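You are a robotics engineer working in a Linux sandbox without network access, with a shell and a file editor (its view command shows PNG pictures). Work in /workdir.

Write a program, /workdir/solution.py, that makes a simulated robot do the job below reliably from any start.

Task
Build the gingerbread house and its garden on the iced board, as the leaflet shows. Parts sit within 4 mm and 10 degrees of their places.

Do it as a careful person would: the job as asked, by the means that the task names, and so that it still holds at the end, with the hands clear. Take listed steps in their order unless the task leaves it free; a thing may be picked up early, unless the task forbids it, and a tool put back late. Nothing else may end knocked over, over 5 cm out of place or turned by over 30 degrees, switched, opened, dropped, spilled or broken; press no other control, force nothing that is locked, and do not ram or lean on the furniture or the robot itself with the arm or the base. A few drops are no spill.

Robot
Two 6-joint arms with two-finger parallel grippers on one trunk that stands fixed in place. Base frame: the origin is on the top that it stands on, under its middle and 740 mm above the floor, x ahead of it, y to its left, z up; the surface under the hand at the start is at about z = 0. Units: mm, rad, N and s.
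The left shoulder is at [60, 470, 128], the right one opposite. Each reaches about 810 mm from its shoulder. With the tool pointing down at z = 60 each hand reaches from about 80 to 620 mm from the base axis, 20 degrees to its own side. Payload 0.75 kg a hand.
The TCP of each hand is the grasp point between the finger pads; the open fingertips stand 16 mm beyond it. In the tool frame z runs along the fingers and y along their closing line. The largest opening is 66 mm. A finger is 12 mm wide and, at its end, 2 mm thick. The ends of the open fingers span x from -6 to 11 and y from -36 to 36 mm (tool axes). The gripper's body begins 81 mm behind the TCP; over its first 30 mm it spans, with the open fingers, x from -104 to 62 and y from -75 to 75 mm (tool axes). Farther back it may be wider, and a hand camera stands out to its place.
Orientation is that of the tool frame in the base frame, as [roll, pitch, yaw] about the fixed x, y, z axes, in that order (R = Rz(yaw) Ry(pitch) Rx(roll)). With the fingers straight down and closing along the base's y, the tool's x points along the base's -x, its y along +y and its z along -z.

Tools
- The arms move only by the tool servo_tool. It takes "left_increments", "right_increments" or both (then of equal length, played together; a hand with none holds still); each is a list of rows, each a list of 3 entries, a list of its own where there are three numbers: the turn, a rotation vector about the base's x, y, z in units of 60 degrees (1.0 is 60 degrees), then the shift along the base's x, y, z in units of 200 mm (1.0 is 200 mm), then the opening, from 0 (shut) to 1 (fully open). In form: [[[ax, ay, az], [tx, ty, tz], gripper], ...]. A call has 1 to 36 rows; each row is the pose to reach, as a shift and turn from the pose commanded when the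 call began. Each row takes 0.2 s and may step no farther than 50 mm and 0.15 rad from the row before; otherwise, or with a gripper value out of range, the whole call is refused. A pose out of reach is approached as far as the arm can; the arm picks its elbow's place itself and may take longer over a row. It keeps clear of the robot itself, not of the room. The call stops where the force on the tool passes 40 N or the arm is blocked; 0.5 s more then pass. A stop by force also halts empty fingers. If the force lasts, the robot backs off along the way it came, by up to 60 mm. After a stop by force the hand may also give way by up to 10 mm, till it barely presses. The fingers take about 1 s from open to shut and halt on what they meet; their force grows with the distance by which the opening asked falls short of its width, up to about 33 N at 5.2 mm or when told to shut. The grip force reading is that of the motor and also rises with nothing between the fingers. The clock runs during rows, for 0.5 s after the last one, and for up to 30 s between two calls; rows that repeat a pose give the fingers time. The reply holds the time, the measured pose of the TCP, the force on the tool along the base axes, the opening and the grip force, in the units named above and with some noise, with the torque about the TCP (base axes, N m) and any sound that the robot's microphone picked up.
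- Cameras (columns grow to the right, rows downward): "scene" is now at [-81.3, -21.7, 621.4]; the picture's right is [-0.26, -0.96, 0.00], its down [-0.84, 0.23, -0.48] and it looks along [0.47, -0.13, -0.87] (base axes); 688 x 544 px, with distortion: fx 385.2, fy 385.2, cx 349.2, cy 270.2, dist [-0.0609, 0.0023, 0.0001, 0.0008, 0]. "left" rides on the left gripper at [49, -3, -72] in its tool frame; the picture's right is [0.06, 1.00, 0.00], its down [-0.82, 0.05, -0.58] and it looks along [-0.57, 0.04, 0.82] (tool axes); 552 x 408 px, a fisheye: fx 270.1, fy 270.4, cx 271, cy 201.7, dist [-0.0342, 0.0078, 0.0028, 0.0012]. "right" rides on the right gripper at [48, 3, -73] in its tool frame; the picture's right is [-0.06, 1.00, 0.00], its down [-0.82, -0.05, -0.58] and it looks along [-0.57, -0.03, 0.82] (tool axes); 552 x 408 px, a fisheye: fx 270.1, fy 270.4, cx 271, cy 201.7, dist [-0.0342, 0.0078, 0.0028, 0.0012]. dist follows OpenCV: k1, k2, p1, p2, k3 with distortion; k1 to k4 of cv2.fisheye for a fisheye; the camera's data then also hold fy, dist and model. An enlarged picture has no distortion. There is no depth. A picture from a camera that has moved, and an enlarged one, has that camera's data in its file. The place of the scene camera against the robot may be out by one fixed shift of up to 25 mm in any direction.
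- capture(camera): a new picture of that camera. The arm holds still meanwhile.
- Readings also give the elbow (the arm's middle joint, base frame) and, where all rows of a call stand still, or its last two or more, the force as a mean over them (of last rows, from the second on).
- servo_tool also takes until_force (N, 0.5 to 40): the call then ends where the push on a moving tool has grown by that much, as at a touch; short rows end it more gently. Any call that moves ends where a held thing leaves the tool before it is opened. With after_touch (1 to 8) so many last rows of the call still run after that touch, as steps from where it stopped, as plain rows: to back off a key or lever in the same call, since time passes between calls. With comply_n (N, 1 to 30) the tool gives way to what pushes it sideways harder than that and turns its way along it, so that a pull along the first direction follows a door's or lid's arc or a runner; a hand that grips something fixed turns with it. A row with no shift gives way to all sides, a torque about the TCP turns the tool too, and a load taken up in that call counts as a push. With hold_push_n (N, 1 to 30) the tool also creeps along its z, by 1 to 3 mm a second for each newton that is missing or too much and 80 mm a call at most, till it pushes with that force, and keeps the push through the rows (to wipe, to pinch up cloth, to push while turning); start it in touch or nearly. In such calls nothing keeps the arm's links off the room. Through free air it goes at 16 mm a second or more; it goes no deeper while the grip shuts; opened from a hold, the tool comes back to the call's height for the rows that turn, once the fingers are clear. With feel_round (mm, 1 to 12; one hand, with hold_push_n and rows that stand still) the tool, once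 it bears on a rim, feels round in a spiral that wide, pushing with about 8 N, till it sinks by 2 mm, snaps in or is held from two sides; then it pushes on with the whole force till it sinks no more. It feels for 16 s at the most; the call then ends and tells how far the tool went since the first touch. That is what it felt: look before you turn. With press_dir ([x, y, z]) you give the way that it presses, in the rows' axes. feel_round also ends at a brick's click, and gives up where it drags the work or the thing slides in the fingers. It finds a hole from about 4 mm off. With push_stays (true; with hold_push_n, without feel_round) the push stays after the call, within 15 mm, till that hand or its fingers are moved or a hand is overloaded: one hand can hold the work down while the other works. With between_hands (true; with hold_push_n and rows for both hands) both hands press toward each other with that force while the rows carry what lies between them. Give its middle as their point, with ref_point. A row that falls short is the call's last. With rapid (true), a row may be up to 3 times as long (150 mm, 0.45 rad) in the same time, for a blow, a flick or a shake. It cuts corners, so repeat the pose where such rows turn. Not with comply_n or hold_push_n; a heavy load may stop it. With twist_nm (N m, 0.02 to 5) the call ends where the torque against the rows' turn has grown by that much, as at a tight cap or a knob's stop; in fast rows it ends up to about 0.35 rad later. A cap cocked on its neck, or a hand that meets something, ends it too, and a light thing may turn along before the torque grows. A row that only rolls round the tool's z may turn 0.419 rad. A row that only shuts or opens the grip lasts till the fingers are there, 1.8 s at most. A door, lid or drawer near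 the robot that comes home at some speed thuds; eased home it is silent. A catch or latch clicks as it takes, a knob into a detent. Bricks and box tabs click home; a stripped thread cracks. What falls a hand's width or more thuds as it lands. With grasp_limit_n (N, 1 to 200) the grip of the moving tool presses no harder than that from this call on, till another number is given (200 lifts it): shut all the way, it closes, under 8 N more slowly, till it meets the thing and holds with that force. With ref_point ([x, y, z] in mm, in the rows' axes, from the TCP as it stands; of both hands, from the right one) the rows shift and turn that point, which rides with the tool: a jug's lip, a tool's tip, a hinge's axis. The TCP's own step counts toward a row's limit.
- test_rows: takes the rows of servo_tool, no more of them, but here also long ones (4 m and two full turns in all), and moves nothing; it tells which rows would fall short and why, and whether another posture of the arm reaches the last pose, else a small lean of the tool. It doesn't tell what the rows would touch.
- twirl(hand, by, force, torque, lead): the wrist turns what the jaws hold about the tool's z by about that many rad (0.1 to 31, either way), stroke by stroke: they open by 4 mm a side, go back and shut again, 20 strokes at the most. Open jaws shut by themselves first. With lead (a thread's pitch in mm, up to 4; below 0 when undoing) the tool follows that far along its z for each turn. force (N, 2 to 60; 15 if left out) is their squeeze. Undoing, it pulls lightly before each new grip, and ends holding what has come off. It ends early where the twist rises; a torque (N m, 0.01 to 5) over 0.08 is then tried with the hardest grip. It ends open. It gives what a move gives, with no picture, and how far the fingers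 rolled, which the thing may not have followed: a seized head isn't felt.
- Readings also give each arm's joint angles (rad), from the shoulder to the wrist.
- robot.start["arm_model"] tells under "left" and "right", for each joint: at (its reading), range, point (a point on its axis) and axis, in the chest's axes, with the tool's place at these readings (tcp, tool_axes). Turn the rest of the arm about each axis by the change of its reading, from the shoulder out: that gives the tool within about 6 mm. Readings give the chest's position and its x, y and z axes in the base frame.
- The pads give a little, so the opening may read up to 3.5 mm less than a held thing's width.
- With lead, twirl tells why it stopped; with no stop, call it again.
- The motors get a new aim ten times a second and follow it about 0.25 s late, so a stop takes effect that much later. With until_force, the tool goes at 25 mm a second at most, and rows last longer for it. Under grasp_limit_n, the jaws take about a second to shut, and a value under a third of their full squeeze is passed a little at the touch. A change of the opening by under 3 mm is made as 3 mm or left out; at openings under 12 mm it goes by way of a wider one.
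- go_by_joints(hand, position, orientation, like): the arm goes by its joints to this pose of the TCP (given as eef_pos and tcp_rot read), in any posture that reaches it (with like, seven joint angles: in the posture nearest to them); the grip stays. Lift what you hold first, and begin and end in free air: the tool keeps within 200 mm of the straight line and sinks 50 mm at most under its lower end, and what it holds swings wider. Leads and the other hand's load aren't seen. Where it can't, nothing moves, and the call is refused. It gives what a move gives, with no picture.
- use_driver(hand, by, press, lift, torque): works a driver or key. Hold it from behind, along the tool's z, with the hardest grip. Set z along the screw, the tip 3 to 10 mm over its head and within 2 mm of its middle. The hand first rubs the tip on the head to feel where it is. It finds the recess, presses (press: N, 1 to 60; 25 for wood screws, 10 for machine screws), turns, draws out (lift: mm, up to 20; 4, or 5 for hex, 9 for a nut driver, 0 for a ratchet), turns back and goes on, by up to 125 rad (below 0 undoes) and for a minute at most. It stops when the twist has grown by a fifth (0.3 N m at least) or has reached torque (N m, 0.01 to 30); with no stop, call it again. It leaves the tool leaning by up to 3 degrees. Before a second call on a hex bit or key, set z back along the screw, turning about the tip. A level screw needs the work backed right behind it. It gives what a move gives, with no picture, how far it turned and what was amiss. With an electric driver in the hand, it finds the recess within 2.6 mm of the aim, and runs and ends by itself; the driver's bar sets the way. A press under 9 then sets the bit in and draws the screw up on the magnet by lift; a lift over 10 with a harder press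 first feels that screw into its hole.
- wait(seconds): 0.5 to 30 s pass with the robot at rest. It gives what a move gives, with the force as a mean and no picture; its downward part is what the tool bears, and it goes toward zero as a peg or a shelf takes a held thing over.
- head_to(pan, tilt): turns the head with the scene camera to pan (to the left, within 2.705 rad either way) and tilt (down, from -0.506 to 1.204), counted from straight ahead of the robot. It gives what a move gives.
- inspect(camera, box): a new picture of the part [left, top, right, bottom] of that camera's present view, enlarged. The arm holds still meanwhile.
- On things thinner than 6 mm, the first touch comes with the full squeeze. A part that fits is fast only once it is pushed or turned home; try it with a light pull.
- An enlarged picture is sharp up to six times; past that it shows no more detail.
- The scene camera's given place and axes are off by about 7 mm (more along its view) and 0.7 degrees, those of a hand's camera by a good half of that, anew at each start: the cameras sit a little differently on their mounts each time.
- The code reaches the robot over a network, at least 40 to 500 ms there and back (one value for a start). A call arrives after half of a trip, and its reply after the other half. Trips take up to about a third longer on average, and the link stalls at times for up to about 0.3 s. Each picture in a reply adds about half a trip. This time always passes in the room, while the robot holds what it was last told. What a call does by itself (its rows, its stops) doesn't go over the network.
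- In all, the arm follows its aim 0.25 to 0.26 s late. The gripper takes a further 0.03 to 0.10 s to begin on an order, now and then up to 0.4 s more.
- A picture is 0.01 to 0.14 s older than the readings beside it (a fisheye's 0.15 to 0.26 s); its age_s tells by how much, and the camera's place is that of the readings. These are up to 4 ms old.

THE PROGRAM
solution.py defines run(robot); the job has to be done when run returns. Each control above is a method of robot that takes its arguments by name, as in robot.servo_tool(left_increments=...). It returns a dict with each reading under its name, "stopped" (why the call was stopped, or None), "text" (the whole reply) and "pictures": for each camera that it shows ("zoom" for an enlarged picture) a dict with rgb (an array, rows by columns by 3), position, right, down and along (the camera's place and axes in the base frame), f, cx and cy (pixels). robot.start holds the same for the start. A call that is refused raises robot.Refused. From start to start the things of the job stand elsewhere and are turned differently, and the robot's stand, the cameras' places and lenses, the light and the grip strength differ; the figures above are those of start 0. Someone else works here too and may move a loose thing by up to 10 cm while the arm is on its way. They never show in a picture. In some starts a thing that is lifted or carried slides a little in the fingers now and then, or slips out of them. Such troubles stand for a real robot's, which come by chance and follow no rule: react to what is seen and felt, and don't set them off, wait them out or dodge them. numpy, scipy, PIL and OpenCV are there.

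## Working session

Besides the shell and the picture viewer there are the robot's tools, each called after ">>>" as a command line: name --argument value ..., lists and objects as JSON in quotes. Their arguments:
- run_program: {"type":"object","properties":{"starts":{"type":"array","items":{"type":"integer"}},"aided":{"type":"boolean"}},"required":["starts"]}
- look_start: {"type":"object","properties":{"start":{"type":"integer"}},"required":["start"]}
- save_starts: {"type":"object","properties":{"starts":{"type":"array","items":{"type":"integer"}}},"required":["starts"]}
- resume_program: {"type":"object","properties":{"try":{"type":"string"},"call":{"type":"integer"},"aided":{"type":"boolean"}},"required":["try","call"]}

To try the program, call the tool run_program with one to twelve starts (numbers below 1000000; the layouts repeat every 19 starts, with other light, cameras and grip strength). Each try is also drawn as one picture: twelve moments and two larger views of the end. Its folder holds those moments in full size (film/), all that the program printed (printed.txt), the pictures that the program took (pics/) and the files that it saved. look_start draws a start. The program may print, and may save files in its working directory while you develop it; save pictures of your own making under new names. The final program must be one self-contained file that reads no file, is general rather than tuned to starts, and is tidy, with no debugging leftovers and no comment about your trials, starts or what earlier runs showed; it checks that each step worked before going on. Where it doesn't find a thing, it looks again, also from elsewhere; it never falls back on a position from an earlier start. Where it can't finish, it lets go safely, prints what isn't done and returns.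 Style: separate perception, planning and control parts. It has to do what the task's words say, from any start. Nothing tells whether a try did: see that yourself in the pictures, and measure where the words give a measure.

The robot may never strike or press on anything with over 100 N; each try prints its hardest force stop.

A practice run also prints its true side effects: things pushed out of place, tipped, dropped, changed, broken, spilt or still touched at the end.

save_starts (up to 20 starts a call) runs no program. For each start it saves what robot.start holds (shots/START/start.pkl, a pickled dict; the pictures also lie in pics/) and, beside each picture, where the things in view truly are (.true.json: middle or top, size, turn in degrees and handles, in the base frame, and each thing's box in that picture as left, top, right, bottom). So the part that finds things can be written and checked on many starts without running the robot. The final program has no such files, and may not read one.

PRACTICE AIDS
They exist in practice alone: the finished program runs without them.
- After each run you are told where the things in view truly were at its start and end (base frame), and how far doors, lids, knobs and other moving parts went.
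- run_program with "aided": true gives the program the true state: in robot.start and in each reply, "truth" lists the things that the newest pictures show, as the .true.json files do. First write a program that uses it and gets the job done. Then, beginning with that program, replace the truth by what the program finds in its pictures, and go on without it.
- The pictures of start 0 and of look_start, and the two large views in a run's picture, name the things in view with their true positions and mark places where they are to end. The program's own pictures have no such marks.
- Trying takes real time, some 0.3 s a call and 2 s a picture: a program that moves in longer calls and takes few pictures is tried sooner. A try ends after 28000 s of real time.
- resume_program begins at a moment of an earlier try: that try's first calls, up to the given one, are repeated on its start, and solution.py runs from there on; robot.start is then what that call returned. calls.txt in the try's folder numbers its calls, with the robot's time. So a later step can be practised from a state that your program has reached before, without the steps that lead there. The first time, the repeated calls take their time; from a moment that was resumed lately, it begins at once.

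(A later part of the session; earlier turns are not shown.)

```bash
cd /workdir; cat src/35_search.py
```

```text
# ======================================================================================================================
# Perception: searching pictures for things
# ======================================================================================================================

WORK_AREA = np.array([[-40.0, -690.0], [740.0, 690.0]])
RACK_LOADS = {"house rack": ("wall", "wall", "door gable", "window gable"),
              "garden rack": ("fence", "fence", "man", "tree", "tree")}
BISCUITS = {name for names in RACK_LOADS.values() for name in names}
LOOSE_PARTS = ("roof", "roof", "chimney", "snowman", *("red gumdrop", "yellow gumdrop", "green gumdrop") * 2)


class Thing(Frame):
    """A named shape. It is lost while its pose isn't known.

    showing is how well it last agreed with the scene camera's picture, source is the pose that it was taken from,
    and haunts are the places where it was lost since it was last gripped.
    """

    def __init__(self, name, pose=np.eye(4), parent=None, lost=False):
        super().__init__(pose, None, SHAPES[name], parent)
        self.name, self.lost, self.showing, self.source, self.haunts = name, lost, None, None, []

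    @property
    def centre(self):
        return apply(self.world, self.shape.centre)

    @property
    def points(self):
        return apply(self.world, self.shape.points)

    def remoteness(self, place):
        """How far a place is from the nearest haunt, as a share of how far a falling thing gets."""
        return min((np.linalg.norm((place - haunt)[:2]) / 120 for haunt in self.haunts), default=0)

    def doubt_place(self, shifts, turns):
        """Set the doubt from standard deviations along and about the world's axes, at the thing's centre."""
        carry = carry_twist(shift(*-self.centre) @ self.world)
        self.doubt = carry @ spread(shifts, turns) @ carry.T

    def doubt_rest(self, size):
        """Set the doubt of a thing at rest whose place is unsure by about this many mm and degrees."""
        upright = self.world[2, 2] > 0.98
        if upright and self.name in BISCUITS:
            self.doubt = spread((size, size, 0.3), (size, 0.3, size))
        elif upright and self.parent is None:
            self.doubt_place((size, size, 0.2), (0.1, 0.1, size))
        else:
            self.doubt_place((size, size, size / 2), size)


def surroundings(points, margin):
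    """The corners of a box round the points that is wider by the margin."""
    return box(*zip(points.min(0) - (margin, margin, 0), points.max(0) + (margin, margin, margin / 2)), WHITE)[0]


def is_round(name):
    return name == "snowman" or name.endswith("gumdrop")


def grounded(name, attitude):
    """The pose of a thing in this attitude on the top, with its centre over the origin."""
    shape = SHAPES[name]
    return shift(*-apply(attitude, shape.centre)[:2], -apply(attitude, shape.points)[:, 2].min().round()) @ attitude


def attitudes(name, fallen):
    """The way up in which a thing stands or, some 30 degrees apart, all the ways up in which it may have fallen."""
    return [turn(x=tilt) @ turn(z=spin) for tilt in np.arange(7 if fallen else 1) * np.pi / 6
            for spin in np.linspace(0, np.pi, 1 if is_round(name) else max(round(6 * np.sin(tilt)), 1), False)]


def resting_poses(name, attitude, step):
    """The different poses of a thing in an attitude over the origin, with its yaw in steps."""
    span = 2 * np.pi
    if abs(attitude[2, 2]) > 0.999 and name not in ("board", *RACK_LOADS):
        span = step if is_round(name) else np.pi
    return [turn(z=yaw) @ grounded(name, attitude) for yaw in np.arange(0, span - step / 2, step)]


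def pixel_grid(xs, ys):
    return np.stack(np.meshgrid(xs, ys), -1).astype(float)


def widen(mask, pixels):
    disc = cv2.getStructuringElement(cv2.MORPH_ELLIPSE, (2 * pixels + 1,) * 2)
    return cv2.dilate(mask.astype(np.uint8), disc) > 0


def in_work_area(places, margin=0):
    return ((places[..., :2] > WORK_AREA[0] + margin) & (places[..., :2] < WORK_AREA[1] - margin)).all(-1)


def known_colours(view, bodies):
    """The colour that the known things give to each pixel, worked out on every other one."""
    grid = pixel_grid(*(np.arange(0.5, size + 0.5, 2) for size in view.size))
    colours = first_hits(view, grid.reshape(-1, 2), bodies)[1].reshape(grid.shape[:2])
    return colours.repeat(2, 0).repeat(2, 1)[:view.size[1], :view.size[0]]


def lightness(view):
    """How much brighter each pixel is than the bare top would be there, as a logarithm."""
    grid, light = pixel_grid(*(np.arange(size) for size in view.size)), view.looks[..., 3]
    across, down = np.moveaxis(grid / view.size - 0.5, -1, 0)
    terms = np.stack([np.ones_like(down), across, down, across ** 2, across * down, down ** 2], -1)
    pale = view.likeness(MARBLE) > 0.9
    top = pale & in_work_area(view.on_level(grid, 0), 60)
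    top = top if top.mean() > 0.1 else pale | (pale.mean() < 0.1)
    level = np.median(light[top])
    for slack in (0.4, 0.25, 0.15):
        sure = top & (np.abs(light - level) < slack)
        known = terms[sure][::7]
        level = terms @ np.linalg.solve(known.T @ known + np.diag([1e-3] + [5] * 5), known.T @ light[sure][::7])
    return (light - level).astype(np.float32)


def agreement(view, thing, bodies):
    """How well the view's colours agree, from 0 to 1, where a thing should show; None if too little of it would."""
    pixels = view.project(thing.points)[0]
    pixels = pixel_grid(*np.linspace(pixels.min(0), pixels.max(0), 24).T).reshape(-1, 2)
    depths, colours = first_hits(view, pixels, [thing])
    coloured = (colours != MARBLE) & (colours != WHITE)
    shows = coloured & view.holds(pixels) & (depths <= first_hits(view, pixels, bodies)[0])
    if shows.sum() <= 0.3 * coloured.sum():
        return None
    seen, drawn = pick_up(view.looks, pixels[shows, None])[:, 0, :3], LOOKS[colours[shows]]
    return 2 * (seen * drawn).sum() / (seen ** 2 + drawn ** 2).sum()


Match = namedtuple("Match", "score place pose")


def merit(match):
    """A match's score, with a little added for being the right way up."""
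    return match.score + 0.02 * match.pose[2, 2]


def best_first(matches):
    return sorted(matches, key=merit, reverse=True)


class Novelty:
    """What a view shows beyond the known things, as looks in which the bare top is zero and white is below it."""

    LOOKS = LOOKS.copy()
    LOOKS[[WHITE, BLUE], 2] = -0.3, -0.17

    def __init__(self, view, bodies):
        self.view, self.bodies, known = view, bodies, known_colours(view, bodies)
        near_known, light = widen(known != MARBLE, 3), lightness(view)
        self.looks = view.looks[..., :3].copy()
        self.looks[..., 2] -= np.clip(1.3 * light - 0.08, 0, 0.3) * view.likeness(WHITE) * ~near_known
        busy = cv2.morphologyEx(light, cv2.MORPH_GRADIENT, np.ones((5, 5))) > 0.3
        odd = ~widen(~busy, 1) | (np.linalg.norm(self.looks, axis=2) > 0.17)
        self.cluttered = ~widen(~widen(~widen(~(odd & ~near_known), 1), 4), 3)
        for colour in np.unique(known[known != MARBLE]):
            near, look = widen(known == colour, 3), self.LOOKS[colour]
            share = np.clip(self.looks[near] @ look / (look @ look), 0, 1.45)
            misses = np.linalg.norm(self.looks[near] - share[:, None] * look, axis=1)
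            self.looks[near] *= (misses > 0.1 + 0.15 * share * np.linalg.norm(look))[:, None]

    def seeds(self, thing, fallen):
        """Places in the work area, not hemmed in by clutter, where the thing's colours gather at about its size.

        The likeliest come first. A fallen thing that shows against a known one is taken to lie on something low.
        """
        shape = thing.shape
        blobs = np.max([np.maximum(1 - np.linalg.norm(self.looks - look, axis=2) / np.linalg.norm(look), 0)
                        for look in self.LOOKS[np.unique(shape.colours[:shape.bulk])]], axis=0)
        middle = self.view.on_level(self.view.size / 2, 0)
        size = min(0.45 * shape.radius * self.view.f / self.view.project(middle)[1], 50)
        peaks = cv2.GaussianBlur(blobs, (0, 0), 0.7 * size) - 0.7 * cv2.GaussianBlur(blobs, (0, 0), 2 * size)
        rows, columns = np.nonzero((peaks == cv2.dilate(peaks, np.ones((2 * int(size) + 3,) * 2))) & (peaks > 0.02))
        pixels = np.c_[columns, rows]
        floors = 14.0 * fallen * np.isfinite(first_hits(self.view, pixels, self.bodies)[0])
        places = np.c_[self.view.on_level(pixels, floors[:, None] + (8 if fallen else shape.centre[2]))[:, :2], floors]
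        likelihoods = peaks[rows, columns] / [1 + fallen * thing.remoteness(place) ** 2 for place in places]
        angles = np.arange(16) * np.pi / 8
        ring = (shape.radius + 22) * np.c_[np.cos(angles), np.sin(angles), 0 * angles]
        return [place for place in places[np.argsort(-likelihoods)] if in_work_area(place, 30)
                and (shape.radius > 75 or self.is_cluttered(place * (1, 1, 0) + ring).mean() < 0.6)]

    def match(self, group, place, poses):
        """Of the given poses of the group's first thing, shifted to near a place, the best one."""
        view, thing, half, reach = self.view, group[0], 24, 11
        thing.pose, eye = shift(*place) @ poses[0], view.camera.world[:3, 3]
        points = np.concatenate([body.points for body in group])
        centre = np.r_[place[:2], (place[2] + points[:, 2].max()) / 2]
        middle, depth = view.project(centre)
        cell = 1.2 * np.linalg.norm(points - centre, axis=1).max() * view.f / depth / half
        grid = middle + cell * pixel_grid(*[np.arange(-half - reach, half + reach + 1)] * 2)
        blur = np.hypot(1.2 / cell, 0.8)
        depths = first_hits(view, grid.reshape(-1, 2), self.bodies)[0].reshape(grid.shape[:2])
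        low = eye[2] + depths * view.rays(grid)[..., 2] < place[2] + 10
        shows = ((depths > np.linalg.norm(centre - eye)) | low) & view.holds(grid, 0)
        patch = cv2.GaussianBlur(pick_up(self.looks, grid) * shows[..., None], (0, 0), 0.8)
        shows = shows.astype(np.float32).clip(0.3, 1)
        power, pixels = (patch ** 2).sum(2), grid[reach:-reach, reach:-reach].reshape(-1, 2)
        best = Match(0, place, poses[0])
        for pose in poses:
            thing.pose = shift(*place) @ pose
            colours = first_hits(view, pixels, group)[1].reshape(2 * half + 1, -1)
            drawn = cv2.GaussianBlur(self.LOOKS[colours], (0, 0), blur)
            window = widen(colours != MARBLE, 3 + int(blur)).astype(np.float32)
            shared, seen, sought = (cv2.matchTemplate(image, template, cv2.TM_CCORR) for image, template in
                                    ((patch, drawn), (power, window), (shows, (drawn ** 2).sum(2))))
            scores = 2 * shared / (seen + sought + 1e-3)
            if scores.max() > best.score:
                offset = cell * (np.array(np.unravel_index(scores.argmax(), scores.shape)[::-1]) - reach)
                best = Match(scores.max(), place + view.on_level(middle + offset, centre[2]) - centre, pose)
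        return best

    def candidates(self, group, fallen):
        """Likely places of the group's first thing, the best first."""
        thing, radius, places = group[0], group[0].shape.radius, []
        poses = [resting_poses(thing.name, attitude, (30 if fallen else 20) * DEG)
                 for attitude in attitudes(thing.name, fallen)]
        seeds = self.seeds(thing, fallen)[:4 if fallen else max(600 // len(poses[0]), 20) if radius < 40 else 8]
        matches = [self.match(group, place, some) for place in seeds for some in poses]
        for match in sorted(matches, key=lambda match: 0.15 * fallen * thing.remoteness(match.place) - match.score):
            if match.score > 0.5 and all(np.linalg.norm(match.place - other) > radius / 2 for other in places):
                places.append(match.place)
        return places

    def close_matches(self, group, place, fallen):
        """The few best poses of the group's first thing near a place, each turned in ever finer steps to suit."""
        name, matches = group[0].name, []
        ways = list(itertools.product(*[(0, *SIDES) if fallen else [0]] * 2, (0, *SIDES)))
        for match in best_first(self.match(group, place, resting_poses(name, attitude, (24 if fallen else 15) * DEG))
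                                for attitude in attitudes(name, fallen))[:6]:
            for step in (12, 8, 5, 3)[not fallen:]:
                poses = [grounded(name, turn(*np.multiply(way, step * DEG)) @ match.pose) for way in ways]
                match = self.match(group, match.place, poses)
            matches.append(match)
        return best_first(matches)[:4]

    def is_cluttered(self, points):
        columns, rows = np.clip(self.view.project(points)[0].round(), 0, self.view.size - 1).astype(int).T
        return self.cluttered[rows, columns]

    def clutter(self, places):
        """For places on the top, the greatest height that something unknown standing there could have."""
        heights, rising = np.zeros(len(places), np.float32), np.arange(len(places))
        for height in np.arange(0, 400, 5):
            rising = rising[self.is_cluttered(np.c_[places[rising], np.full(len(rising), height)])]
            heights[rising] = height + 5
        return heights


def verdict(fit, things, view=None):
    """True if the fit found the things' outlines, False if it didn't, and None if too little of them should show."""
    met, sought = np.sum([fit.support(thing, view) for thing in things], axis=0)
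    return None if sought < 20 else bool(met > 0.42 * sought)


class Scene:
    """The things of the job and where they are. The world's axes are the robot's, as the scene camera gives them."""

    def __init__(self):
        self.board = Thing("board", lost=True)
        self.things, self.grippers = [self.board], []
        floor, pitch = rack_layout()
        for name, load in RACK_LOADS.items():
            rack = Thing(name, lost=True)
            self.things += [rack] + [Thing(part, shift(0, (index - (len(load) - 1) / 2) * pitch, floor), rack, True)
                                     for index, part in enumerate(load)]
        self.things += [Thing(name, lost=True) for name in LOOSE_PARTS]

    @property
    def known(self):
        return [thing for thing in self.things if not thing.lost]

    @property
    def bodies(self):
        return self.known + self.grippers

    def group(self, thing):
        """The thing and all that stands on it."""
        return [thing] + [other for other in self.things if other is not thing and other.rides_on(thing)]

    def members(self, thing):
        return [member for member in self.group(thing) if not member.lost]

    def suspect(self, place, radius):
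        """Have the biscuits on the board near a place looked at closely in the next review."""
        for thing in self.members(self.board):
            if thing.name in BISCUITS and np.linalg.norm(thing.centre - place) < thing.shape.radius + radius:
                thing.showing = np.inf

    def lose(self, thing):
        thing.attach(None)
        thing.haunts.insert(0, thing.centre * (1, 1, 0))
        for member in self.group(thing):
            member.lost, member.showing = True, None

    def confirm(self, eye, thing):
        """Look closely at a known thing and correct its pose. It is lost if it should show there and doesn't."""
        targets = [thing] if thing is self.board else self.members(thing)
        slotted = thing.name in BISCUITS and thing.parent is not None
        view = eye.view(surroundings(np.concatenate([target.points for target in targets]), 15 + 15 * slotted))
        thing.doubt_rest(0.7 if thing.parent is self.board else 2.5)
        fit = Fit([thing], [(view, targets)], self.bodies)
        if slotted:
            fit.seek(thing.world @ shift(z=2) @ turn(z=np.pi / 2), (3, 9, 0, 0, 7, 0), (0, -19, 19))
        else:
            fit.seek(shift(*thing.centre), (9, 9, 0, 0, 0, 10))
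        seen = verdict(fit, targets)
        LOG("confirm", thing.name, seen, fit.departure() / np.repeat([1, DEG], 3), fit=fit)
        if not seen:
            fit.undo()
        if seen is False and (thing.parent is not self.board or (agreement(view, thing, self.bodies) or 1) < 0.7):
            self.lose(thing)

    def examine(self, eye, thing, place, fallen):
        """Look closely at a place. If the lost thing is there, it is found."""
        group, bodies = self.group(thing), self.bodies
        thing.pose, reach = shift(*place), thing.shape.radius + 20
        top = max(member.points[:, 2].max() for member in group)
        view = eye.view(box(*(middle + np.multiply(SIDES, reach) for middle in place[:2]), (0, top), WHITE)[0])
        novelty, loose, fits = Novelty(view, bodies), fallen or not eye.settled, []
        LOG("shot", self, thing, place, view, fallen)
        matches = novelty.close_matches(group, place, fallen)
        for match, quarter in itertools.product(matches, range(4 if thing is self.board else 1)):
            thing.pose = shift(*match.place) @ match.pose @ turn(z=quarter * np.pi / 2)
            thing.doubt_place((8, 8, 15 if loose else 0.2), 8 if loose else (0.1, 0.1, 8))
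            fit = Fit([thing], [(view, group)], bodies + group).scan(shift(*thing.centre), (12, 12, 0, 0, 0, 6))
            fit.refine((24, 16) * fallen + (12, 8, 5, 3))
            met, sought = np.sum([fit.support(member) for member in group], axis=0)
            fits.append((met / max(sought, 1), merit(match), thing.pose, verdict(fit, group), fit))
        share, score, thing.pose, seen, fit = max(fits, key=lambda entry: entry[0] + entry[1])
        LOG("examine", thing.name, place.round(), round(score, 2), round(share, 2), fit=fit)
        if seen and share > 0.6 and score + share > 1.52:
            for member in group:
                member.lost = False
        return not thing.lost

    def search(self, eye, things, fallen=False, view=None):
        """Look for those of the things that are lost in a camera's whole view. No biscuit stands by itself."""
        view = view or eye.view()
        for name in dict.fromkeys(thing.name for thing in things):
            lost = [thing for thing in things if thing.name == name and thing.lost]
            if lost and (fallen or name not in BISCUITS):
                for place in Novelty(view, self.bodies).candidates(self.group(lost[0]), fallen)[:len(lost) + 3 - fallen]:
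                    if lost and self.examine(eye, lost[0], place, fallen):
                        lost.pop(0)

    def review(self, eye, view):
        """Check that the known things are still where they were, and search for those that are lost."""
        for thing in self.known:
            held = thing.parent is not None and thing.parent not in self.things
            share = None if thing.lost or held else agreement(view, thing, self.bodies)
            if share is not None and share < (0.65 if thing.showing is None else thing.showing - 0.05):
                LOG("agreement", thing.name, share, thing.showing)
                self.confirm(eye, thing)
            thing.showing = share
        self.search(eye, [thing for thing in self.things if thing.parent is None], view=view)

    def level(self, eye):
        """Correct the scene camera's pose so that the board, as that camera found it, lies flat on the top."""
        flat = shift(*self.board.pose[:2, 3]) @ turn(z=yaw_of(self.board.pose))
        eye.frame.pose, self.board.pose = flat @ inverse(self.board.pose) @ eye.frame.pose, flat
        eye.settled = True
```

```bash
cd /workdir; cat src/40_planning.py src/55_eye.py
```

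```text
# ======================================================================================================================
# Planning: where the parts belong, how they can be held, and how the arms get there
# ======================================================================================================================

Seat = namedtuple("Seat", "label name pose aside")
Grasps = namedtuple("Grasps", "poses widths lifts costs")
Plan = namedtuple("Plan", "cost arm grasp goal kind taker taking", defaults=[None] * 6)

PAD = np.array([3.0, 0.0, 13.0])
FULL_OPENING, FINGER_GAP = 66.0, 4.7


def leaflet_seats():
    """The parts' places on the board in the leaflet's order. aside leads clear of a neighbour or a hook on the way."""
    layout = board_layout()
    top, house = layout["top"], layout["house"]
    slope, eave, ridge = 40.1 * DEG, (64.2, 0, 50.6), 101.0

    def seat(label, name, x, y, pose=np.eye(4), aside=(0, 0, 0)):
        return Seat(f"{label} {name}".strip(), name, shift(x, y, top) @ pose, np.array(aside))

    def pair(name, x, y, pose=np.eye(4), aside=(0, 0, 0)):
        return [seat(label, name, side * x, y, turn(z=(1 - side) * np.pi / 2) @ pose, np.multiply(aside, (side, 1, 1)))
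                for label, side in zip(("left", "right"), SIDES)]

    x, y, pitch = layout["path"]
    return [seat("", "window gable", 0, house + layout["gable"], aside=(0, 5, 0)),
            *pair("wall", layout["wall"], house - 0.8, turn(z=np.pi / 2), (0, -3.6, 0)),
            seat("", "door gable", 0, house - layout["gable"], aside=(0, -8, 0)),
            *pair("roof", 0, house, shift(*eave) @ turn(y=slope) @ shift(x=-41), apply(turn(y=slope), (-4.4, 0, 0))),
            seat("", "chimney", 0, house, shift(z=ridge)),
            *pair("tree", *layout["tree"]),
            seat("", "snowman", *layout["snowman"]), seat("", "man", *layout["man"]),
            *(place for row, colour in enumerate(("red", "yellow", "green"))
              for place in pair(f"{colour} gumdrop", x, y - row * pitch)),
            *pair("fence", *layout["fence"])]


def symmetries(name):
    count = 24 if is_round(name) else 2
    return np.array([turn(z=2 * np.pi * index / count) for index in range(count)])


def is_low(name):
    return name == "fence" or name.endswith("gumdrop")


def squeeze(name):
    """A grip that holds a part without harm: sweets dent, and a roof is held by its sweet."""
    return 11 if name in BISCUITS or name == "chimney" else 6


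def way_out(pose):
    """The direction in which the fingers come to a part in this pose and leave it."""
    return pose[:3, 2] if pose[2, 2] > 0.7 else UP


def gripper_cloud():
    """Points on the gripper, the side to which each moves as it opens, and the clearance that each needs."""
    sections = np.array([(16, -1.8, 8.1, 0, 1.7), (-45, -24.1, 20.1, 6.1, 28.6), (-81, -30, 30, 6.1, 30)])
    points = []
    for z in (16, 12, 7, 1, -6, -14, -23, -33, -45, -57, -69):
        left, right, inner, outer = (np.interp(-z, -sections[:, 0], sizes) for sizes in sections[:, 1:].T)
        corners = [(left, inner), (right, inner), (left, outer), ((left + right) / 2, outer), (right, outer)]
        points += [(x, side * y, z, side) for x, y in corners for side in SIDES]
    for sizes in hand_boxes():
        steps = [np.linspace(low, high, int((high - low) / spacing) + 2) for (low, high), spacing in zip(sizes, (22, 22, 60))]
        points += [(*point, 0) for point in itertools.product(*steps)
                   if point[2] == sizes[2][1] or (point[0] in sizes[0] and point[1] in sizes[1])]
    points = np.array(points, np.float32)
    return points[:, :3], points[:, 3:] * np.float32([0, 0.5, 0]), np.minimum(2 + 0.05 * (16 - points[:, 2]), 10)


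CLOUD, CLOUD_SIDES, CLOUD_NEEDS = gripper_cloud()


def gripper_points(tools, openings):
    tools = tools.astype(np.float32)
    points = CLOUD + CLOUD_SIDES * np.float32(openings)[..., None, None]
    return points @ np.swapaxes(tools[..., :3, :3], -1, -2) + tools[..., None, :3, 3]


def pinch_spots(name):
    """Where a part can be pinched: a frame whose y is the closing line, the width there, and a cost."""
    gable = [(0, 82), (18, 68), (38, 52)]
    faces = {"wall": [(0, 33), (0, 44), (22, 45)], "tree": [(0, 56), (0, 40), (6, 39), (11, 20)], "window gable": gable,
             "man": [(0, 53), (0, 37), (15, 41), (9, 10)], "fence": [(0, 16.5), (8, 23), (24, 23)], "door gable": gable}
    across = turn(z=np.pi / 2)
    spots = [(shift(x, 0, z), THICKNESS, 0.015 * abs(x) + 0.1 * rank)
             for rank, spot in enumerate(faces.get(name, [])) for x, z in {spot, (-spot[0], spot[1])}]
    if name == "fence":
        spots += [(shift(z=21) @ across, 57.0, 1.2)]
    if name == "chimney":
        spots += [(shift(z=28), 23.8, 0), (shift(z=28) @ across, 33.6, 0.1)]
    height, width = {"roof": (9.8, 18), "snowman": (14, 25)}.get(name, (9, 17.8))
    return spots or [(shift(z=height) @ turn(z=yaw), width, 0) for yaw in np.arange(12) * np.pi / 12]


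def edge_spots(name):
    """Where a biscuit that lies flat can be taken by two edges: a frame whose y is the closing line, and the width."""
    spots = {"wall": [(0, 29.8, 90, 59.6), (18, 29.8, 90, 59.6)], "fence": [(0, 10, 0, 57.8), (8, 18.4, 90, 36.9)],
             "tree": [(0, 34.3, 0, 39.4), (0, 6.5, 0, 24)], "man": [(0, 41, 0, 49), (0, 57, 0, 23)],
             "door gable": [(0, 77, 90, 53.5), (31.5, 24, 0, 36.8)], "window gable": [(64.5, 46.7, 90, 15.5)]}
    return [(shift(x, 0, z) @ turn(y=angle * DEG) @ turn(z=np.pi / 2), width)
            for offset, z, angle, width in spots.get(name, []) for x in {offset, -offset}]


def tools_at(spot, tilts):
    return [spot @ turn(y=tilt * DEG) @ TOOL_DOWN @ turn(z=flip) @ shift(*-PAD) for tilt in tilts for flip in (0, np.pi)]


def pinches(name):
    """The grasps of a part that stands, with the fingertips clear of the icing at its foot."""
    tilts = range(-84, 85, 12) if is_round(name) or name == "roof" else range(-120, 121, 10)
    lifts = np.arange(30, 150, 5)
    for spot, width, cost in pinch_spots(name):
        for pose in tools_at(spot, tilts):
            if name not in BISCUITS:
                lowest = 6.8 if name == "roof" else 6.2
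                pose = shift(z=max(lowest - gripper_points(pose, width)[:10, 2].min(), 0)) @ pose
            shut = gripper_points(pose, 0)[:80] + lifts[:, None, None] * UP
            is_clear = SHAPES[name].clearance(shut.reshape(-1, 3)).reshape(len(lifts), -1).min(1) > 5
            yield pose, width, lifts[is_clear.argmax()], cost


def edge_grips(name):
    """The grasps of a biscuit that lies flat, with the fingertips just clear of what it lies on."""
    for spot, width in edge_spots(name):
        for pose in tools_at(spot, (-110, -90, -70, 70, 90, 110)):
            way = np.sign(pose[1, 2])
            yield shift(y=way * (1.9 - (way * gripper_points(pose, width)[:10, 1]).max())) @ pose, width, 30, 3


@functools.cache
def grasps_of(name):
    """The tool's poses in a part's axes at which the open gripper is clear of the part."""
    found = [(pose, width, *rest) for pose, width, *rest in (*pinches(name), *edge_grips(name))
             if (SHAPES[name].clearance(gripper_points(pose, width + 2 * FINGER_GAP)) > 0.5 * CLOUD_NEEDS).all()]
    return Grasps(*map(np.array, zip(*found)))


def board_handles(forward):
    """For each push on the board: the hands that may give it and their poses. Also the way to go before they touch.

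    Forward, one hand stands open inside the last gable's icing. Back, one stands behind each far corner.
    """
    if forward:
        places, opening, lead = {("left", "right"): (0, 72, board_layout()["top"] + 3)}, 50, 5
        ways = itertools.product(range(-40, 11, 5), [0], (-90, 90))
    else:
        places, opening, lead = {("left",): (-110, 134, 5), ("right",): (110, 134, 5)}, 4, -16
        ways = itertools.product((-20, -10, 0), range(-30, 31, 10), range(0, 360, 15))
    poses = np.array([turn(pitch * DEG, roll * DEG) @ turn(z=yaw * DEG) @ TOOL_DOWN @ shift(-3, 0, -16)
                      for pitch, roll, yaw in ways])
    same = np.ones(len(poses))
    return {sides: Grasps(shift(*place) @ poses, (opening - 2 * FINGER_GAP) * same, 30 * same, 0 * same)
            for sides, place in places.items()}, lead


@functools.cache
def skin(name):
    """Points all over a part, some 8 mm apart."""
    shape = SHAPES[name]
    axes = [np.linspace(low, high, int((high - low) / 8) + 2) for low, high in zip(shape.low, shape.high)]
    points = np.stack(np.meshgrid(*axes), -1).reshape(-1, 3)
    return points[shape.clearance(points) < 4]


def some(grasps, chosen):
    return Grasps(*(values[chosen] for values in grasps))


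def cheapest(grasps, most=None):
    """The possible ones of the grasps, by rising cost."""
    return some(grasps, np.argsort(grasps.costs)[:np.isfinite(grasps.costs).sum()][:most])


class Heights:
    """The height of what stands at each cell of the work area, and the greatest heights within growing radii."""

    CELL, RADII, FAR = 1.5, np.array([1, 2, 3, 4, 6, 8, 11, 14]), 21.0
    SIZE = (np.ptp(WORK_AREA, axis=0) / CELL).astype(int)
    PLACES = WORK_AREA[0] + CELL * (np.moveaxis(np.indices(SIZE), 0, -1) + 0.5)

    def __init__(self, clutter, bodies):
        top = clutter.copy()
        for body in bodies:
            low, high = self.cells(body.points.min(0)), self.cells(body.points.max(0)) + 1
            window = slice(low[0], high[0]), slice(low[1], high[1])
            eye = np.r_[body.centre[:2], 1e5]
            rays = unit(np.c_[self.PLACES[window].reshape(-1, 2) - eye[:2], np.full(top[window].size, -eye[2])])
            depths = body.shape.cast(apply(inverse(body.world), eye), rays @ body.world[:3, :3], False)[0]
            top[window] = np.maximum(top[window], (eye[2] + depths * rays[:, 2]).reshape(top[window].shape))
        discs = (cv2.getStructuringElement(cv2.MORPH_ELLIPSE, (2 * radius + 1,) * 2) for radius in self.RADII)
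        self.levels = np.stack([cv2.dilate(top, disc) for disc in discs], -1)
        self.gaps = np.float32([-np.inf, *self.CELL * self.RADII[:-1]])

    @classmethod
    def of_clutter(cls, novelty, columns):
        """The heights of unknown things. Whatever seems very tall is a leaflet, which leans back from its foot."""
        heights = novelty.clutter(cls.PLACES.reshape(-1, 2)).reshape(cls.SIZE)
        for column in columns:
            heights[np.linalg.norm(cls.PLACES - column.centre[:2], axis=2) < column.shape.high[0] + 25] = 0
        tall = ~widen(~widen(heights > 200, 14), 14)
        heights[widen(tall, 14) & (heights > 15)] = 15
        return np.where(tall, 45 + 2.1 * cls.CELL * tall.cumsum(0), heights).astype(np.float32)

    def cells(self, points):
        return np.clip((points[..., :2] - WORK_AREA[0]) / self.CELL, 0, self.SIZE - 1).astype(int)

    def is_bare(self, points, level):
        """Whether nothing stands within the radius of that level of the points."""
        cells = self.cells(points)
        return self.levels[cells[..., 0], cells[..., 1], level] < 1

    def clearance(self, points):
        cells = self.cells(points)
        above = points[..., 2:] - self.levels[cells[..., 0], cells[..., 1]]
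        return np.minimum(np.maximum(above, self.gaps).min(-1), self.FAR)


class Planner:
    """Chooses grasps, goals and paths among the things of one height map. A cost of inf means that it can't be done."""

    DETOUR, BRUSH, CROSSING = 2.0, 8.0, 20.0

    def __init__(self, heights, arms):
        self.heights, self.arms = heights, arms

    def clearances(self, arm, joints, openings, cargo=np.zeros((0, 3))):
        """The clearances of the gripper's points, and the least of those of the forearm and of what is carried."""
        _, elbow, wrist, tool = arm.linkage.links(joints + arm.model.bend(joints))
        tool = arm.model.foot @ tool
        forearm = apply(arm.model.foot, np.linspace(wrist, elbow, 12, axis=-2)[..., :9, :]) - 32 * UP
        cargo = cargo @ np.swapaxes(tool[..., :3, :3], -1, -2) + tool[..., None, :3, 3]
        return (self.heights.clearance(gripper_points(tool, openings)),
                self.heights.clearance(np.concatenate([forearm, cargo], -2)).min(-1))

    def leeway(self, arm, joints, openings, give=0):
        """The clearance of gripper and forearm as a multiple of what they need, up to 2."""
        hand, forearm = self.clearances(arm, joints, openings)
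        return np.minimum(np.minimum(((hand + give) / CLOUD_NEEDS).min(-1), forearm / 10), 2)

    def route(self, arm, start, goal, opening, cargo):
        """The legs of a way between two sets of joint angles: up, across and down. None if there is no such way."""
        def clearance(joints):
            hand, rest = self.clearances(arm, joints, opening, cargo)
            return np.minimum(hand.min(-1), rest)

        ends = []
        for end in (start, goal):
            column = arm.linkage.raised(end, np.arange(0.0, 261, 20))
            leeway = self.leeway(arm, column, opening)
            ends.append(column[np.cumprod(leeway >= 0.7 * min(leeway[0], 1), dtype=bool)])
        best, needed = (8, None), self.CROSSING
        for up, down in sorted(itertools.product(*(range(len(column)) for column in ends)), key=sum):
            steps = int(np.abs(ends[0][up] - ends[1][down]).max() / 0.025) + 2
            across = np.linspace(ends[0][up], ends[1][down], steps)
            if clearance(across[::4]).min() > best[0] and (least := clearance(across).min()) > best[0]:
                best = least, [ends[0][:up + 1], across[-1:], ends[1][down::-1]]
            if best[0] >= needed:
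                break
        return best[1]

    def costs(self, arm, poses, grasps, give=0):
        """For each pose of a part and each grasp, the cost of holding it there and of coming and going."""
        tools = poses[:, None] @ grasps.poses
        lifted = tools.copy()
        lifted[..., :3, 3] += np.reshape([way_out(pose) for pose in poses], (-1, 1, 3)) * grasps.lifts[:, None]
        joints, lifted = arm.model.joints(tools), arm.model.joints(lifted)
        room = np.minimum(arm.linkage.room(joints), arm.linkage.room(lifted))
        tilts = np.arccos(np.clip(-tools[..., 2, 2], -1, 1))
        costs = np.full(room.shape, np.inf)
        reached = np.argwhere((room > 0.02) & (tilts < 80 * DEG) & (np.abs(joints - lifted).max(-1) < 0.6))
        for first in range(0, len(reached), 1000):
            chosen = tuple(reached[first:first + 1000].T)
            leeway = self.leeway(arm, joints[chosen], grasps.widths[chosen[1]] + 2 * FINGER_GAP, give)
            costs[chosen] = np.where(leeway > 0.7, (2 - leeway) ** 2, np.inf)
        return costs + 0.5 * tilts ** 2 + np.maximum(1 - room / 0.15, 0) ** 2 + arm.aversion(joints)

    def vantage(self, arm, target, tilts=(0.2, 0.6)):
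        """The joint angles from which the hand's camera sees the target and the arm's model has the most to learn."""
        sight, tools = inverse(arm.tool.world) @ arm.eye.frame.world, []
        for tilt, heading, yaw, distance in itertools.product(tilts, range(6), np.arange(12) / 2, (270, 340)):
            attitude = turn(z=heading) @ turn(y=tilt) @ turn(z=yaw) @ TOOL_DOWN @ turn(*to_twist(sight)[3:])
            tools.append(shift(*target) @ attitude @ shift(z=-distance) @ inverse(sight))
        tools, best = np.array(tools), (-np.inf, None)
        joints = arm.model.joints(tools[tools[:, 2, 3] > (150 if arm.model.sightings else 195)])
        joints = joints[arm.linkage.room(joints) > 0.12]
        for posture in joints[self.leeway(arm, joints, FULL_OPENING) >= 2]:
            gain = np.linalg.slogdet(arm.model.doubt(posture))[1] if arm.model.sightings else 0
            best = max(best, (gain - 0.4 * np.abs(posture - arm.joints).max(), posture), key=lambda entry: entry[0])
        return best[1]

    def display(self, arm, eye):
        """The joint angles with which the cargo is shown to a camera, as nearly as can be along the closing line."""
        poses = self.meeting_poses(arm.cargo.name)
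        tools = poses @ inverse(arm.cargo.pose)
        sight = np.einsum("ni,nij->nj", unit(tools[:, :3, 3] - eye.frame.world[:3, 3]), tools[:, :3, :3])
        costs = self.costs(arm, poses, arm.held)[:, 0] + 3 * (np.maximum(sight[:, 2], 0.5) - np.abs(sight[:, 1]))
        return arm.model.joints(tools[costs.argmin()]) if np.isfinite(costs.min()) else arm.home

    def holds(self, part):
        """For each arm, the grasps with the cost of taking the part by them. At need a fingertip may brush a thing."""
        grasps, pose = grasps_of(part.name), part.world[None]
        return {arm: grasps._replace(costs=grasps.costs + np.minimum(
            self.costs(arm, pose, grasps)[0], self.costs(arm, pose, grasps, give=3.5)[0] + self.BRUSH))
            for arm in self.arms}

    def direct(self, holds, goals, kind):
        """The cheapest way to carry a part straight to one of the goals."""
        best = Plan(np.inf)
        for arm, grasps in holds.items():
            grasps = cheapest(grasps)
            totals = grasps.costs + self.costs(arm, goals, grasps)
            if totals.min(initial=np.inf) < best.cost:
                pose, grasp = np.unravel_index(totals.argmin(), totals.shape)
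                best = Plan(totals.min(), arm, some(grasps, grasp), goals[pose], kind)
        return best

    def plan(self, name, holds, goal):
        """The cheapest way to the goal: straight there, or by way of the top or the other hand, twice if need be."""
        goals, grasps = goal @ symmetries(name), grasps_of(name)
        best = self.direct(holds, goals, "seat")
        if best.cost < self.DETOUR + 0.5:
            return best
        takings = {arm: grasps._replace(costs=grasps.costs + self.costs(arm, goals[:2], grasps).min(0))
                   for arm in self.arms}
        best = min(best, *self.detours(name, holds, takings), key=lambda plan: plan.cost)
        if best.arm or name not in BISCUITS:
            return best
        for arm, last in zip(self.arms[::-1], [cheapest(options, 30) for options in takings.values()]):
            onward = (crowding(last, grasps).T + last.costs).min(1, initial=np.inf)
            takings[arm] = grasps._replace(costs=grasps.costs + onward + self.DETOUR)
        return min(self.detours(name, holds, takings), key=lambda plan: plan.cost)

    def rescue(self, part, holds):
        """The way to bring a fallen part, as it lies, to a place where there is more room round it."""
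        plan = self.direct(holds, self.free_poses(part.name, shift(*-part.world[:3, 3]) @ part.world), "top")
        return plan._replace(cost=plan.cost + 3 * self.BRUSH)

    def detours(self, name, holds, takings):
        """For each pair of arms, the cheapest change of grasp: in the air for a biscuit, and else on the top."""
        in_air = name in BISCUITS
        poses, plans = self.meeting_poses(name) if in_air else self.free_poses(name), [Plan(np.inf)]
        for arm, taker in itertools.product(holds, takings):
            first, second = cheapest(holds[arm], 100), cheapest(takings[taker], 100)
            if len(poses) and len(first.poses) and len(second.poses) and not (in_air and arm is taker):
                totals = ((first.costs + self.costs(arm, poses, first))[:, :, None] + self.DETOUR
                          + (second.costs + self.costs(taker, poses, second))[:, None])
                totals += crowding(first, second) if in_air else 0
                pose, grasp, taking = np.unravel_index(totals.argmin(), totals.shape)
                plans.append(Plan(totals.min(), arm, some(first, grasp), poses[pose], "hand" if in_air else "top",
                                  taker, some(second, taking)))
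        return plans

    @staticmethod
    def meeting_poses(name):
        return np.array([shift(x, y, 220) @ turn(z=yaw) @ turn(x=lean) @ shift(*-SHAPES[name].centre)
                         for x, y in ((300, 0), (370, 0)) for yaw in np.arange(12) * np.pi / 6
                         for lean in (0, -0.8, 0.8)])

    def free_poses(self, name, attitude=np.eye(4)):
        """Poses in which a part would rest well clear of other things, between the arms."""
        places = pixel_grid(np.arange(110, 520, 30), np.arange(-390, 391, 30)).reshape(-1, 2)
        disc = pixel_grid(*[np.linspace(-1, 1, 9)] * 2).reshape(-1, 2)
        disc = (SHAPES[name].radius - 3) * disc[np.linalg.norm(disc, axis=1) <= 1]
        places = places[self.heights.is_bare(places[:, None] + disc, -2).all(1)]
        places = places[np.argsort(np.linalg.norm((places - (240, 0)) * (0.6, 1), axis=1))[:24]]
        return np.array([shift(*place) @ turn(z=yaw) @ grounded(name, attitude)
                         for place in places for yaw in np.arange(12) * np.pi / 6]).reshape(-1, 4, 4)


def crowding(grasps, takings):
    """For each pair of grasps on one part, the cost of the two grippers' nearness."""
    costs = np.zeros((len(grasps.poses), len(takings.poses)))
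    points = gripper_points(takings.poses, takings.widths + 2 * FINGER_GAP)
    for row, (pose, width) in enumerate(zip(grasps.poses, grasps.widths)):
        local = apply(inverse(pose), points).reshape(-1, 3)
        gaps = [SHAPES["hand"].clearance(local)] + [
            SHAPES[f"finger {side}"].clearance(local - (0, side * width / 2, 0)) for side in SIDES]
        leeway = (np.min(gaps, axis=0).reshape(points.shape[:2]) / (CLOUD_NEEDS + 3)).min(1)
        costs[row] = np.where(leeway > 1, np.maximum(2 - leeway, 0) ** 2, np.inf)
    return costs


# ======================================================================================================================
# Control: cameras
# ======================================================================================================================

def camera_pose(picture):
    pose = shift(*picture["position"])
    pose[:3, :3] = Rotation.from_matrix(np.c_[picture["right"], picture["down"], picture["along"]]).as_matrix()
    return pose


class Eye:
    """One of the robot's cameras. It is settled once its pose has been corrected from its own pictures."""

    def __init__(self, robot, name, mount=None):
        self.robot, self.name, self.mount, self.settled = robot, name, mount, False
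        picture = robot.capture(camera=name)["pictures"][name]
        self.frame = Frame(camera_pose(picture))
        self.frame.attach(mount)
        self.cast, self.size = colour_cast(picture["rgb"]), np.array(picture["rgb"].shape[1::-1])
        self.matrix = np.array([[picture["f"], 0, picture["cx"]], [0, picture["fy"], picture["cy"]], [0, 0, 1]])
        self.lens = cv2.fisheye if picture["model"] == "fisheye" else cv2
        self.distortion = np.array(picture["dist"], float)

    def view(self, points=None):
        """A new picture without distortion, enlarged on the given points of the world or else of all in view."""
        low, high = np.zeros(2), self.size
        if points is not None:
            local = apply(inverse(self.frame.world), points)
            local[:, 2] = np.maximum(local[:, 2], 0.7 * np.linalg.norm(local[:, :2], axis=1))
            pixels = self.lens.projectPoints(local[None], np.zeros(3), np.zeros(3), self.matrix, self.distortion)[0]
            low, high = (np.clip(ends, 0, self.size) for ends in (pixels.min((0, 1)), pixels.max((0, 1))))
            half = np.maximum((high - low) / 2, self.size / 12)
            middle = np.clip((high + low) / 2, half, self.size - half)
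            low, high = middle - half, middle + half
        reply = self.robot.inspect(camera=self.name, box=[int(value) for value in (*low, *high)])
        return View(reply["pictures"]["zoom"], self.frame, self.cast, self.mount)
```

```bash
cd /workdir; cat src/60_control.py
```

```text
# ======================================================================================================================
# Control: arms
# ======================================================================================================================

ARM_SIDES = {"left": 1, "right": -1}
BRISK, STEADY, SLOW, GENTLE = 42.0, 32.0, 9.0, 3.0


class Setback(Exception):
    """A step didn't work. The job then takes stock and tries again."""


class Friction:
    """How far each joint rests from its command: a band that is set by the joint's load and tuned from the readings."""

    MIDDLES = np.array([[0, 3.0, 7.2, 0.3, -0.5, 0], [0, 29.0, 0, 9.0, 6.0, 0]]) / 1000
    HALF_WIDTHS = np.array([[2.7, 8.8, 7.9, 2.3, 3.7, 3.6], [0, 16.0, 0, 0, 0, 0]]) / 1000

    def __init__(self, linkage):
        self.linkage, self.tuning = linkage, np.zeros(6)

    def lag(self, joints, ways):
        """Reading minus command after a move in these directions; a way of 0 gives the middle of the band."""
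        loads = self.linkage.loads(joints)
        middle = self.MIDDLES[0] + self.MIDDLES[1] * loads + self.tuning
        return middle - ways * (self.HALF_WIDTHS[0] + self.HALF_WIDTHS[1] * np.abs(loads))

    def learn(self, ways, errors):
        self.tuning += 0.12 * np.abs(ways) * np.clip(errors, -0.01, 0.01)


class Arm:
    """One arm. Its tool frame follows the readings through the arm's model and a correction from the latest look."""

    READING_WEIGHT = np.linalg.inv(spread(0.12, 0.05))
    JOINT_WEIGHT = np.eye(6) / 0.00055 ** 2

    def __init__(self, robot, side):
        self.robot, self.side, self.sign = robot, side, ARM_SIDES[side]
        self.model = ArmModel((60, 470 * self.sign, 128))
        self.linkage, self.friction = self.model.linkage, Friction(self.model.linkage)
        self.home = self.linkage.joints(shift(290, 480 * self.sign, 270) @ TOOL_DOWN)
        self.tool, self.correction = Frame(np.eye(4)), np.eye(4)
        self.hand = Thing("hand", parent=self.tool)
        self.fingers = [Thing(f"finger {side}", parent=self.tool) for side in SIDES]
        self.opening, self.mishaps, self.displays = FULL_OPENING, [], 0
        self.eye = self.cargo = self.grasp = None
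        self.read(robot.start)
        self.anchor()

    @property
    def held(self):
        """The grasp in which the cargo now is, as a set of one."""
        return Grasps(*(np.array([value]) for value in (inverse(self.cargo.pose), *self.grasp[1:])))

    def read(self, reply):
        pose = shift(*reply[f"{self.side}_eef_pos"])
        pose[:3, :3] = Rotation.from_euler("xyz", reply[f"{self.side}_tcp_rot"]).as_matrix()
        joints = np.delete(reply[f"{self.side}_joint angles"], 2) * np.where([1, 0, 0, 1, 0, 1], -self.sign, 1)
        slopes = self.linkage.jacobian(joints)
        pull = slopes.T @ self.READING_WEIGHT @ between(self.linkage.tool(joints), pose)
        self.joints = joints + np.linalg.solve(self.JOINT_WEIGHT + slopes.T @ self.READING_WEIGHT @ slopes, pull)
        self.width = reply[f"{self.side}_grip_width"]
        self.correct(self.correction)
        for side, finger in zip(SIDES, self.fingers):
            finger.pose = shift(y=side * self.width / 2)

    def correct(self, correction):
        self.correction, self.tool.pose = correction, self.model.tool(self.joints) @ correction

    def trust_look(self):
        """Keep the tool's pose that a fit has given, for the moves near by."""
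        self.correct(inverse(self.model.tool(self.joints)) @ self.tool.pose)

    def joints_for(self, tool):
        return self.model.joints(tool @ inverse(self.correction))

    def aversion(self, joints):
        """The cost of postures near those in which something went wrong."""
        return sum(1.5 * np.exp(-((joints - mishap) ** 2).sum(-1) / 0.25 ** 2) for mishap in self.mishaps)

    def anchor(self):
        """Command the pose in which the arm rests, so that the command is known."""
        self.command = self.joints - self.friction.lag(self.joints, np.zeros(6))
        pose = self.linkage.tool(self.command)
        with contextlib.suppress(self.robot.Refused):
            self.read(self.robot.go_by_joints(hand=self.side, position=pose[:3, 3].tolist(),
                                              orientation=Rotation.from_matrix(pose[:3, :3]).as_euler("xyz").tolist()))

    def rows(self, commands):
        start = self.linkage.tool(self.command)
        return [[(to_twist(pose @ inverse(start))[3:] / (60 * DEG)).tolist(),
                 ((pose - start)[:3, 3] / 200).tolist(), self.opening / FULL_OPENING]
                for pose in self.linkage.tool(np.array(commands))]

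    def steps(self, corners, pace):
        """Joint angles after the first corner and through the others, at most pace mm apart."""
        path = []
        for start, end in zip(corners, corners[1:]):
            poses = self.linkage.tool(np.linspace(start, end, 13))
            moves = np.linalg.norm([between(*pair).reshape(2, 3) for pair in zip(poses, poses[1:])], axis=2).max(0)
            path += list(np.linspace(start, end, int(12 * max(moves * (1, 340)) / pace) + 2)[1:])
        return path

    def lead(self, legs, pace):
        """The commands for legs of joint angles, with a pause after each; they lead the joints by their friction.

        Also where the joints should come to rest, and the way in which each last moved.
        """
        path = [self.joints]
        for leg in legs:
            path += self.steps([path[-1], *leg], pace) + [leg[-1]]
        resting, ways, commands = self.joints, np.zeros(6), [self.command]
        for joints in path[1:-1]:
            moving = np.abs(joints - resting) > 0.0009
            ways = np.where(moving, np.sign(joints - resting), ways)
            slack = moving * (resting - self.friction.lag(resting, ways) - commands[-1])
            if np.abs(slack).max() > 0.008:
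                commands.append(commands[-1] + 0.8 * slack)
            resting = np.where(moving, joints, resting)
            commands.append(np.where(ways, resting - self.friction.lag(joints, ways), commands[-1]))
        return self.steps(commands, 48), resting, ways

    def follow(self, legs, pace, touching=False):
        commands, resting, ways = self.lead(legs, pace)
        drive({self: commands})
        if not touching:
            self.friction.learn(ways, self.joints - resting)

    def lines(self, tools, pace):
        """The legs for straight lines through these poses of the tool, as far as the joints' limits allow."""
        legs = []
        for start, end in zip([self.tool.pose, *tools], tools):
            count = int(np.linalg.norm((end - start)[:3, 3]) / pace) + 2
            legs.append(self.joints_for(np.array([blend(start, end, share) for share in np.linspace(0, 1, count)[1:]])))
        low, high = np.minimum(self.linkage.low, self.joints), np.maximum(self.linkage.high, self.joints)
        return [np.clip(leg, low, high) for leg in legs]

    def glide(self, tools, pace, touching=False):
        self.follow(self.lines(tools, pace), 1.5 * pace, touching)

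    def miss(self, tool, frame):
        """The twist by which a frame that rides on the tool is off where it would be with the tool at this pose."""
        return between(tool @ frame, self.tool.pose @ frame)

    def settle(self, tool, frame, slack):
        """Correct the tool's pose until the frame is within the slack of its place along each of its axes."""
        for _ in range(2):
            if (np.abs(self.miss(tool, frame)[:3]) > slack).any():
                self.glide([tool], GENTLE)
        LOG("settle", self.side, self.miss(tool, frame) / np.repeat([1, DEG], 3))

    def lower(self, stages):
        """Lower the cargo through these poses of the tool. If it strays or is held up, go back to the first one."""
        self.settle(stages[0], self.cargo.pose, (1.2, 1.0, 3))
        for index, stage in enumerate(stages):
            if index:
                self.glide([stage], GENTLE, touching=True)
            miss = self.miss(stage, self.cargo.pose)
            LOG("lowered" if index else "hovering", self.cargo.name, miss / np.repeat([1, DEG], 3))
            if np.abs(miss[:2]).max() > 3 or (index and miss[2] > 3.5):
                self.glide(stages[:1], SLOW)
                return False
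        return True

    def rest(self):
        """Come to rest, as a hand camera's picture is older than the readings."""
        self.read(self.robot.wait(seconds=0.5))

    def open(self, opening):
        self.opening = min(opening, FULL_OPENING)
        drive({self: [self.command]})

    def shut(self, force):
        self.opening = 0
        drive({self: [self.command]}, grasp_limit_n=force)


def drive(orders, **options):
    """Play the commands of one arm, or equally many of both arms together."""
    robot, count = next((arm.robot, len(commands)) for arm, commands in orders.items())
    for first in range(0, count, 36):
        batch = {arm: commands[first:first + 36] for arm, commands in orders.items()}
        try:
            reply = robot.servo_tool(**{f"{arm.side}_increments": arm.rows(batch[arm]) for arm in batch}, **options)
        except robot.Refused as refusal:
            raise Setback("a move was refused") from refusal
        for arm, commands in batch.items():
            arm.command = commands[-1]
            arm.read(reply)
        if reply["stopped"] or "out of reach" in reply["text"]:
            robot.wait(seconds=1.5)
            for arm in batch:
                arm.mishaps.append(arm.joints)
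                arm.anchor()
            raise Setback(f"a move was stopped: {reply['stopped'] or 'out of reach'}")


def glide_together(tools, pace):
    """Move each arm's tool in a straight line to its pose, so that they all arrive at once."""
    orders = {arm: arm.lead(arm.lines([tool], pace), 1.5 * pace)[0] for arm, tool in tools.items()}
    count = max(map(len, orders.values()))
    drive({arm: [commands[index] for index in np.linspace(0, len(commands) - 1, count).round().astype(int)]
           for arm, commands in orders.items()})
```

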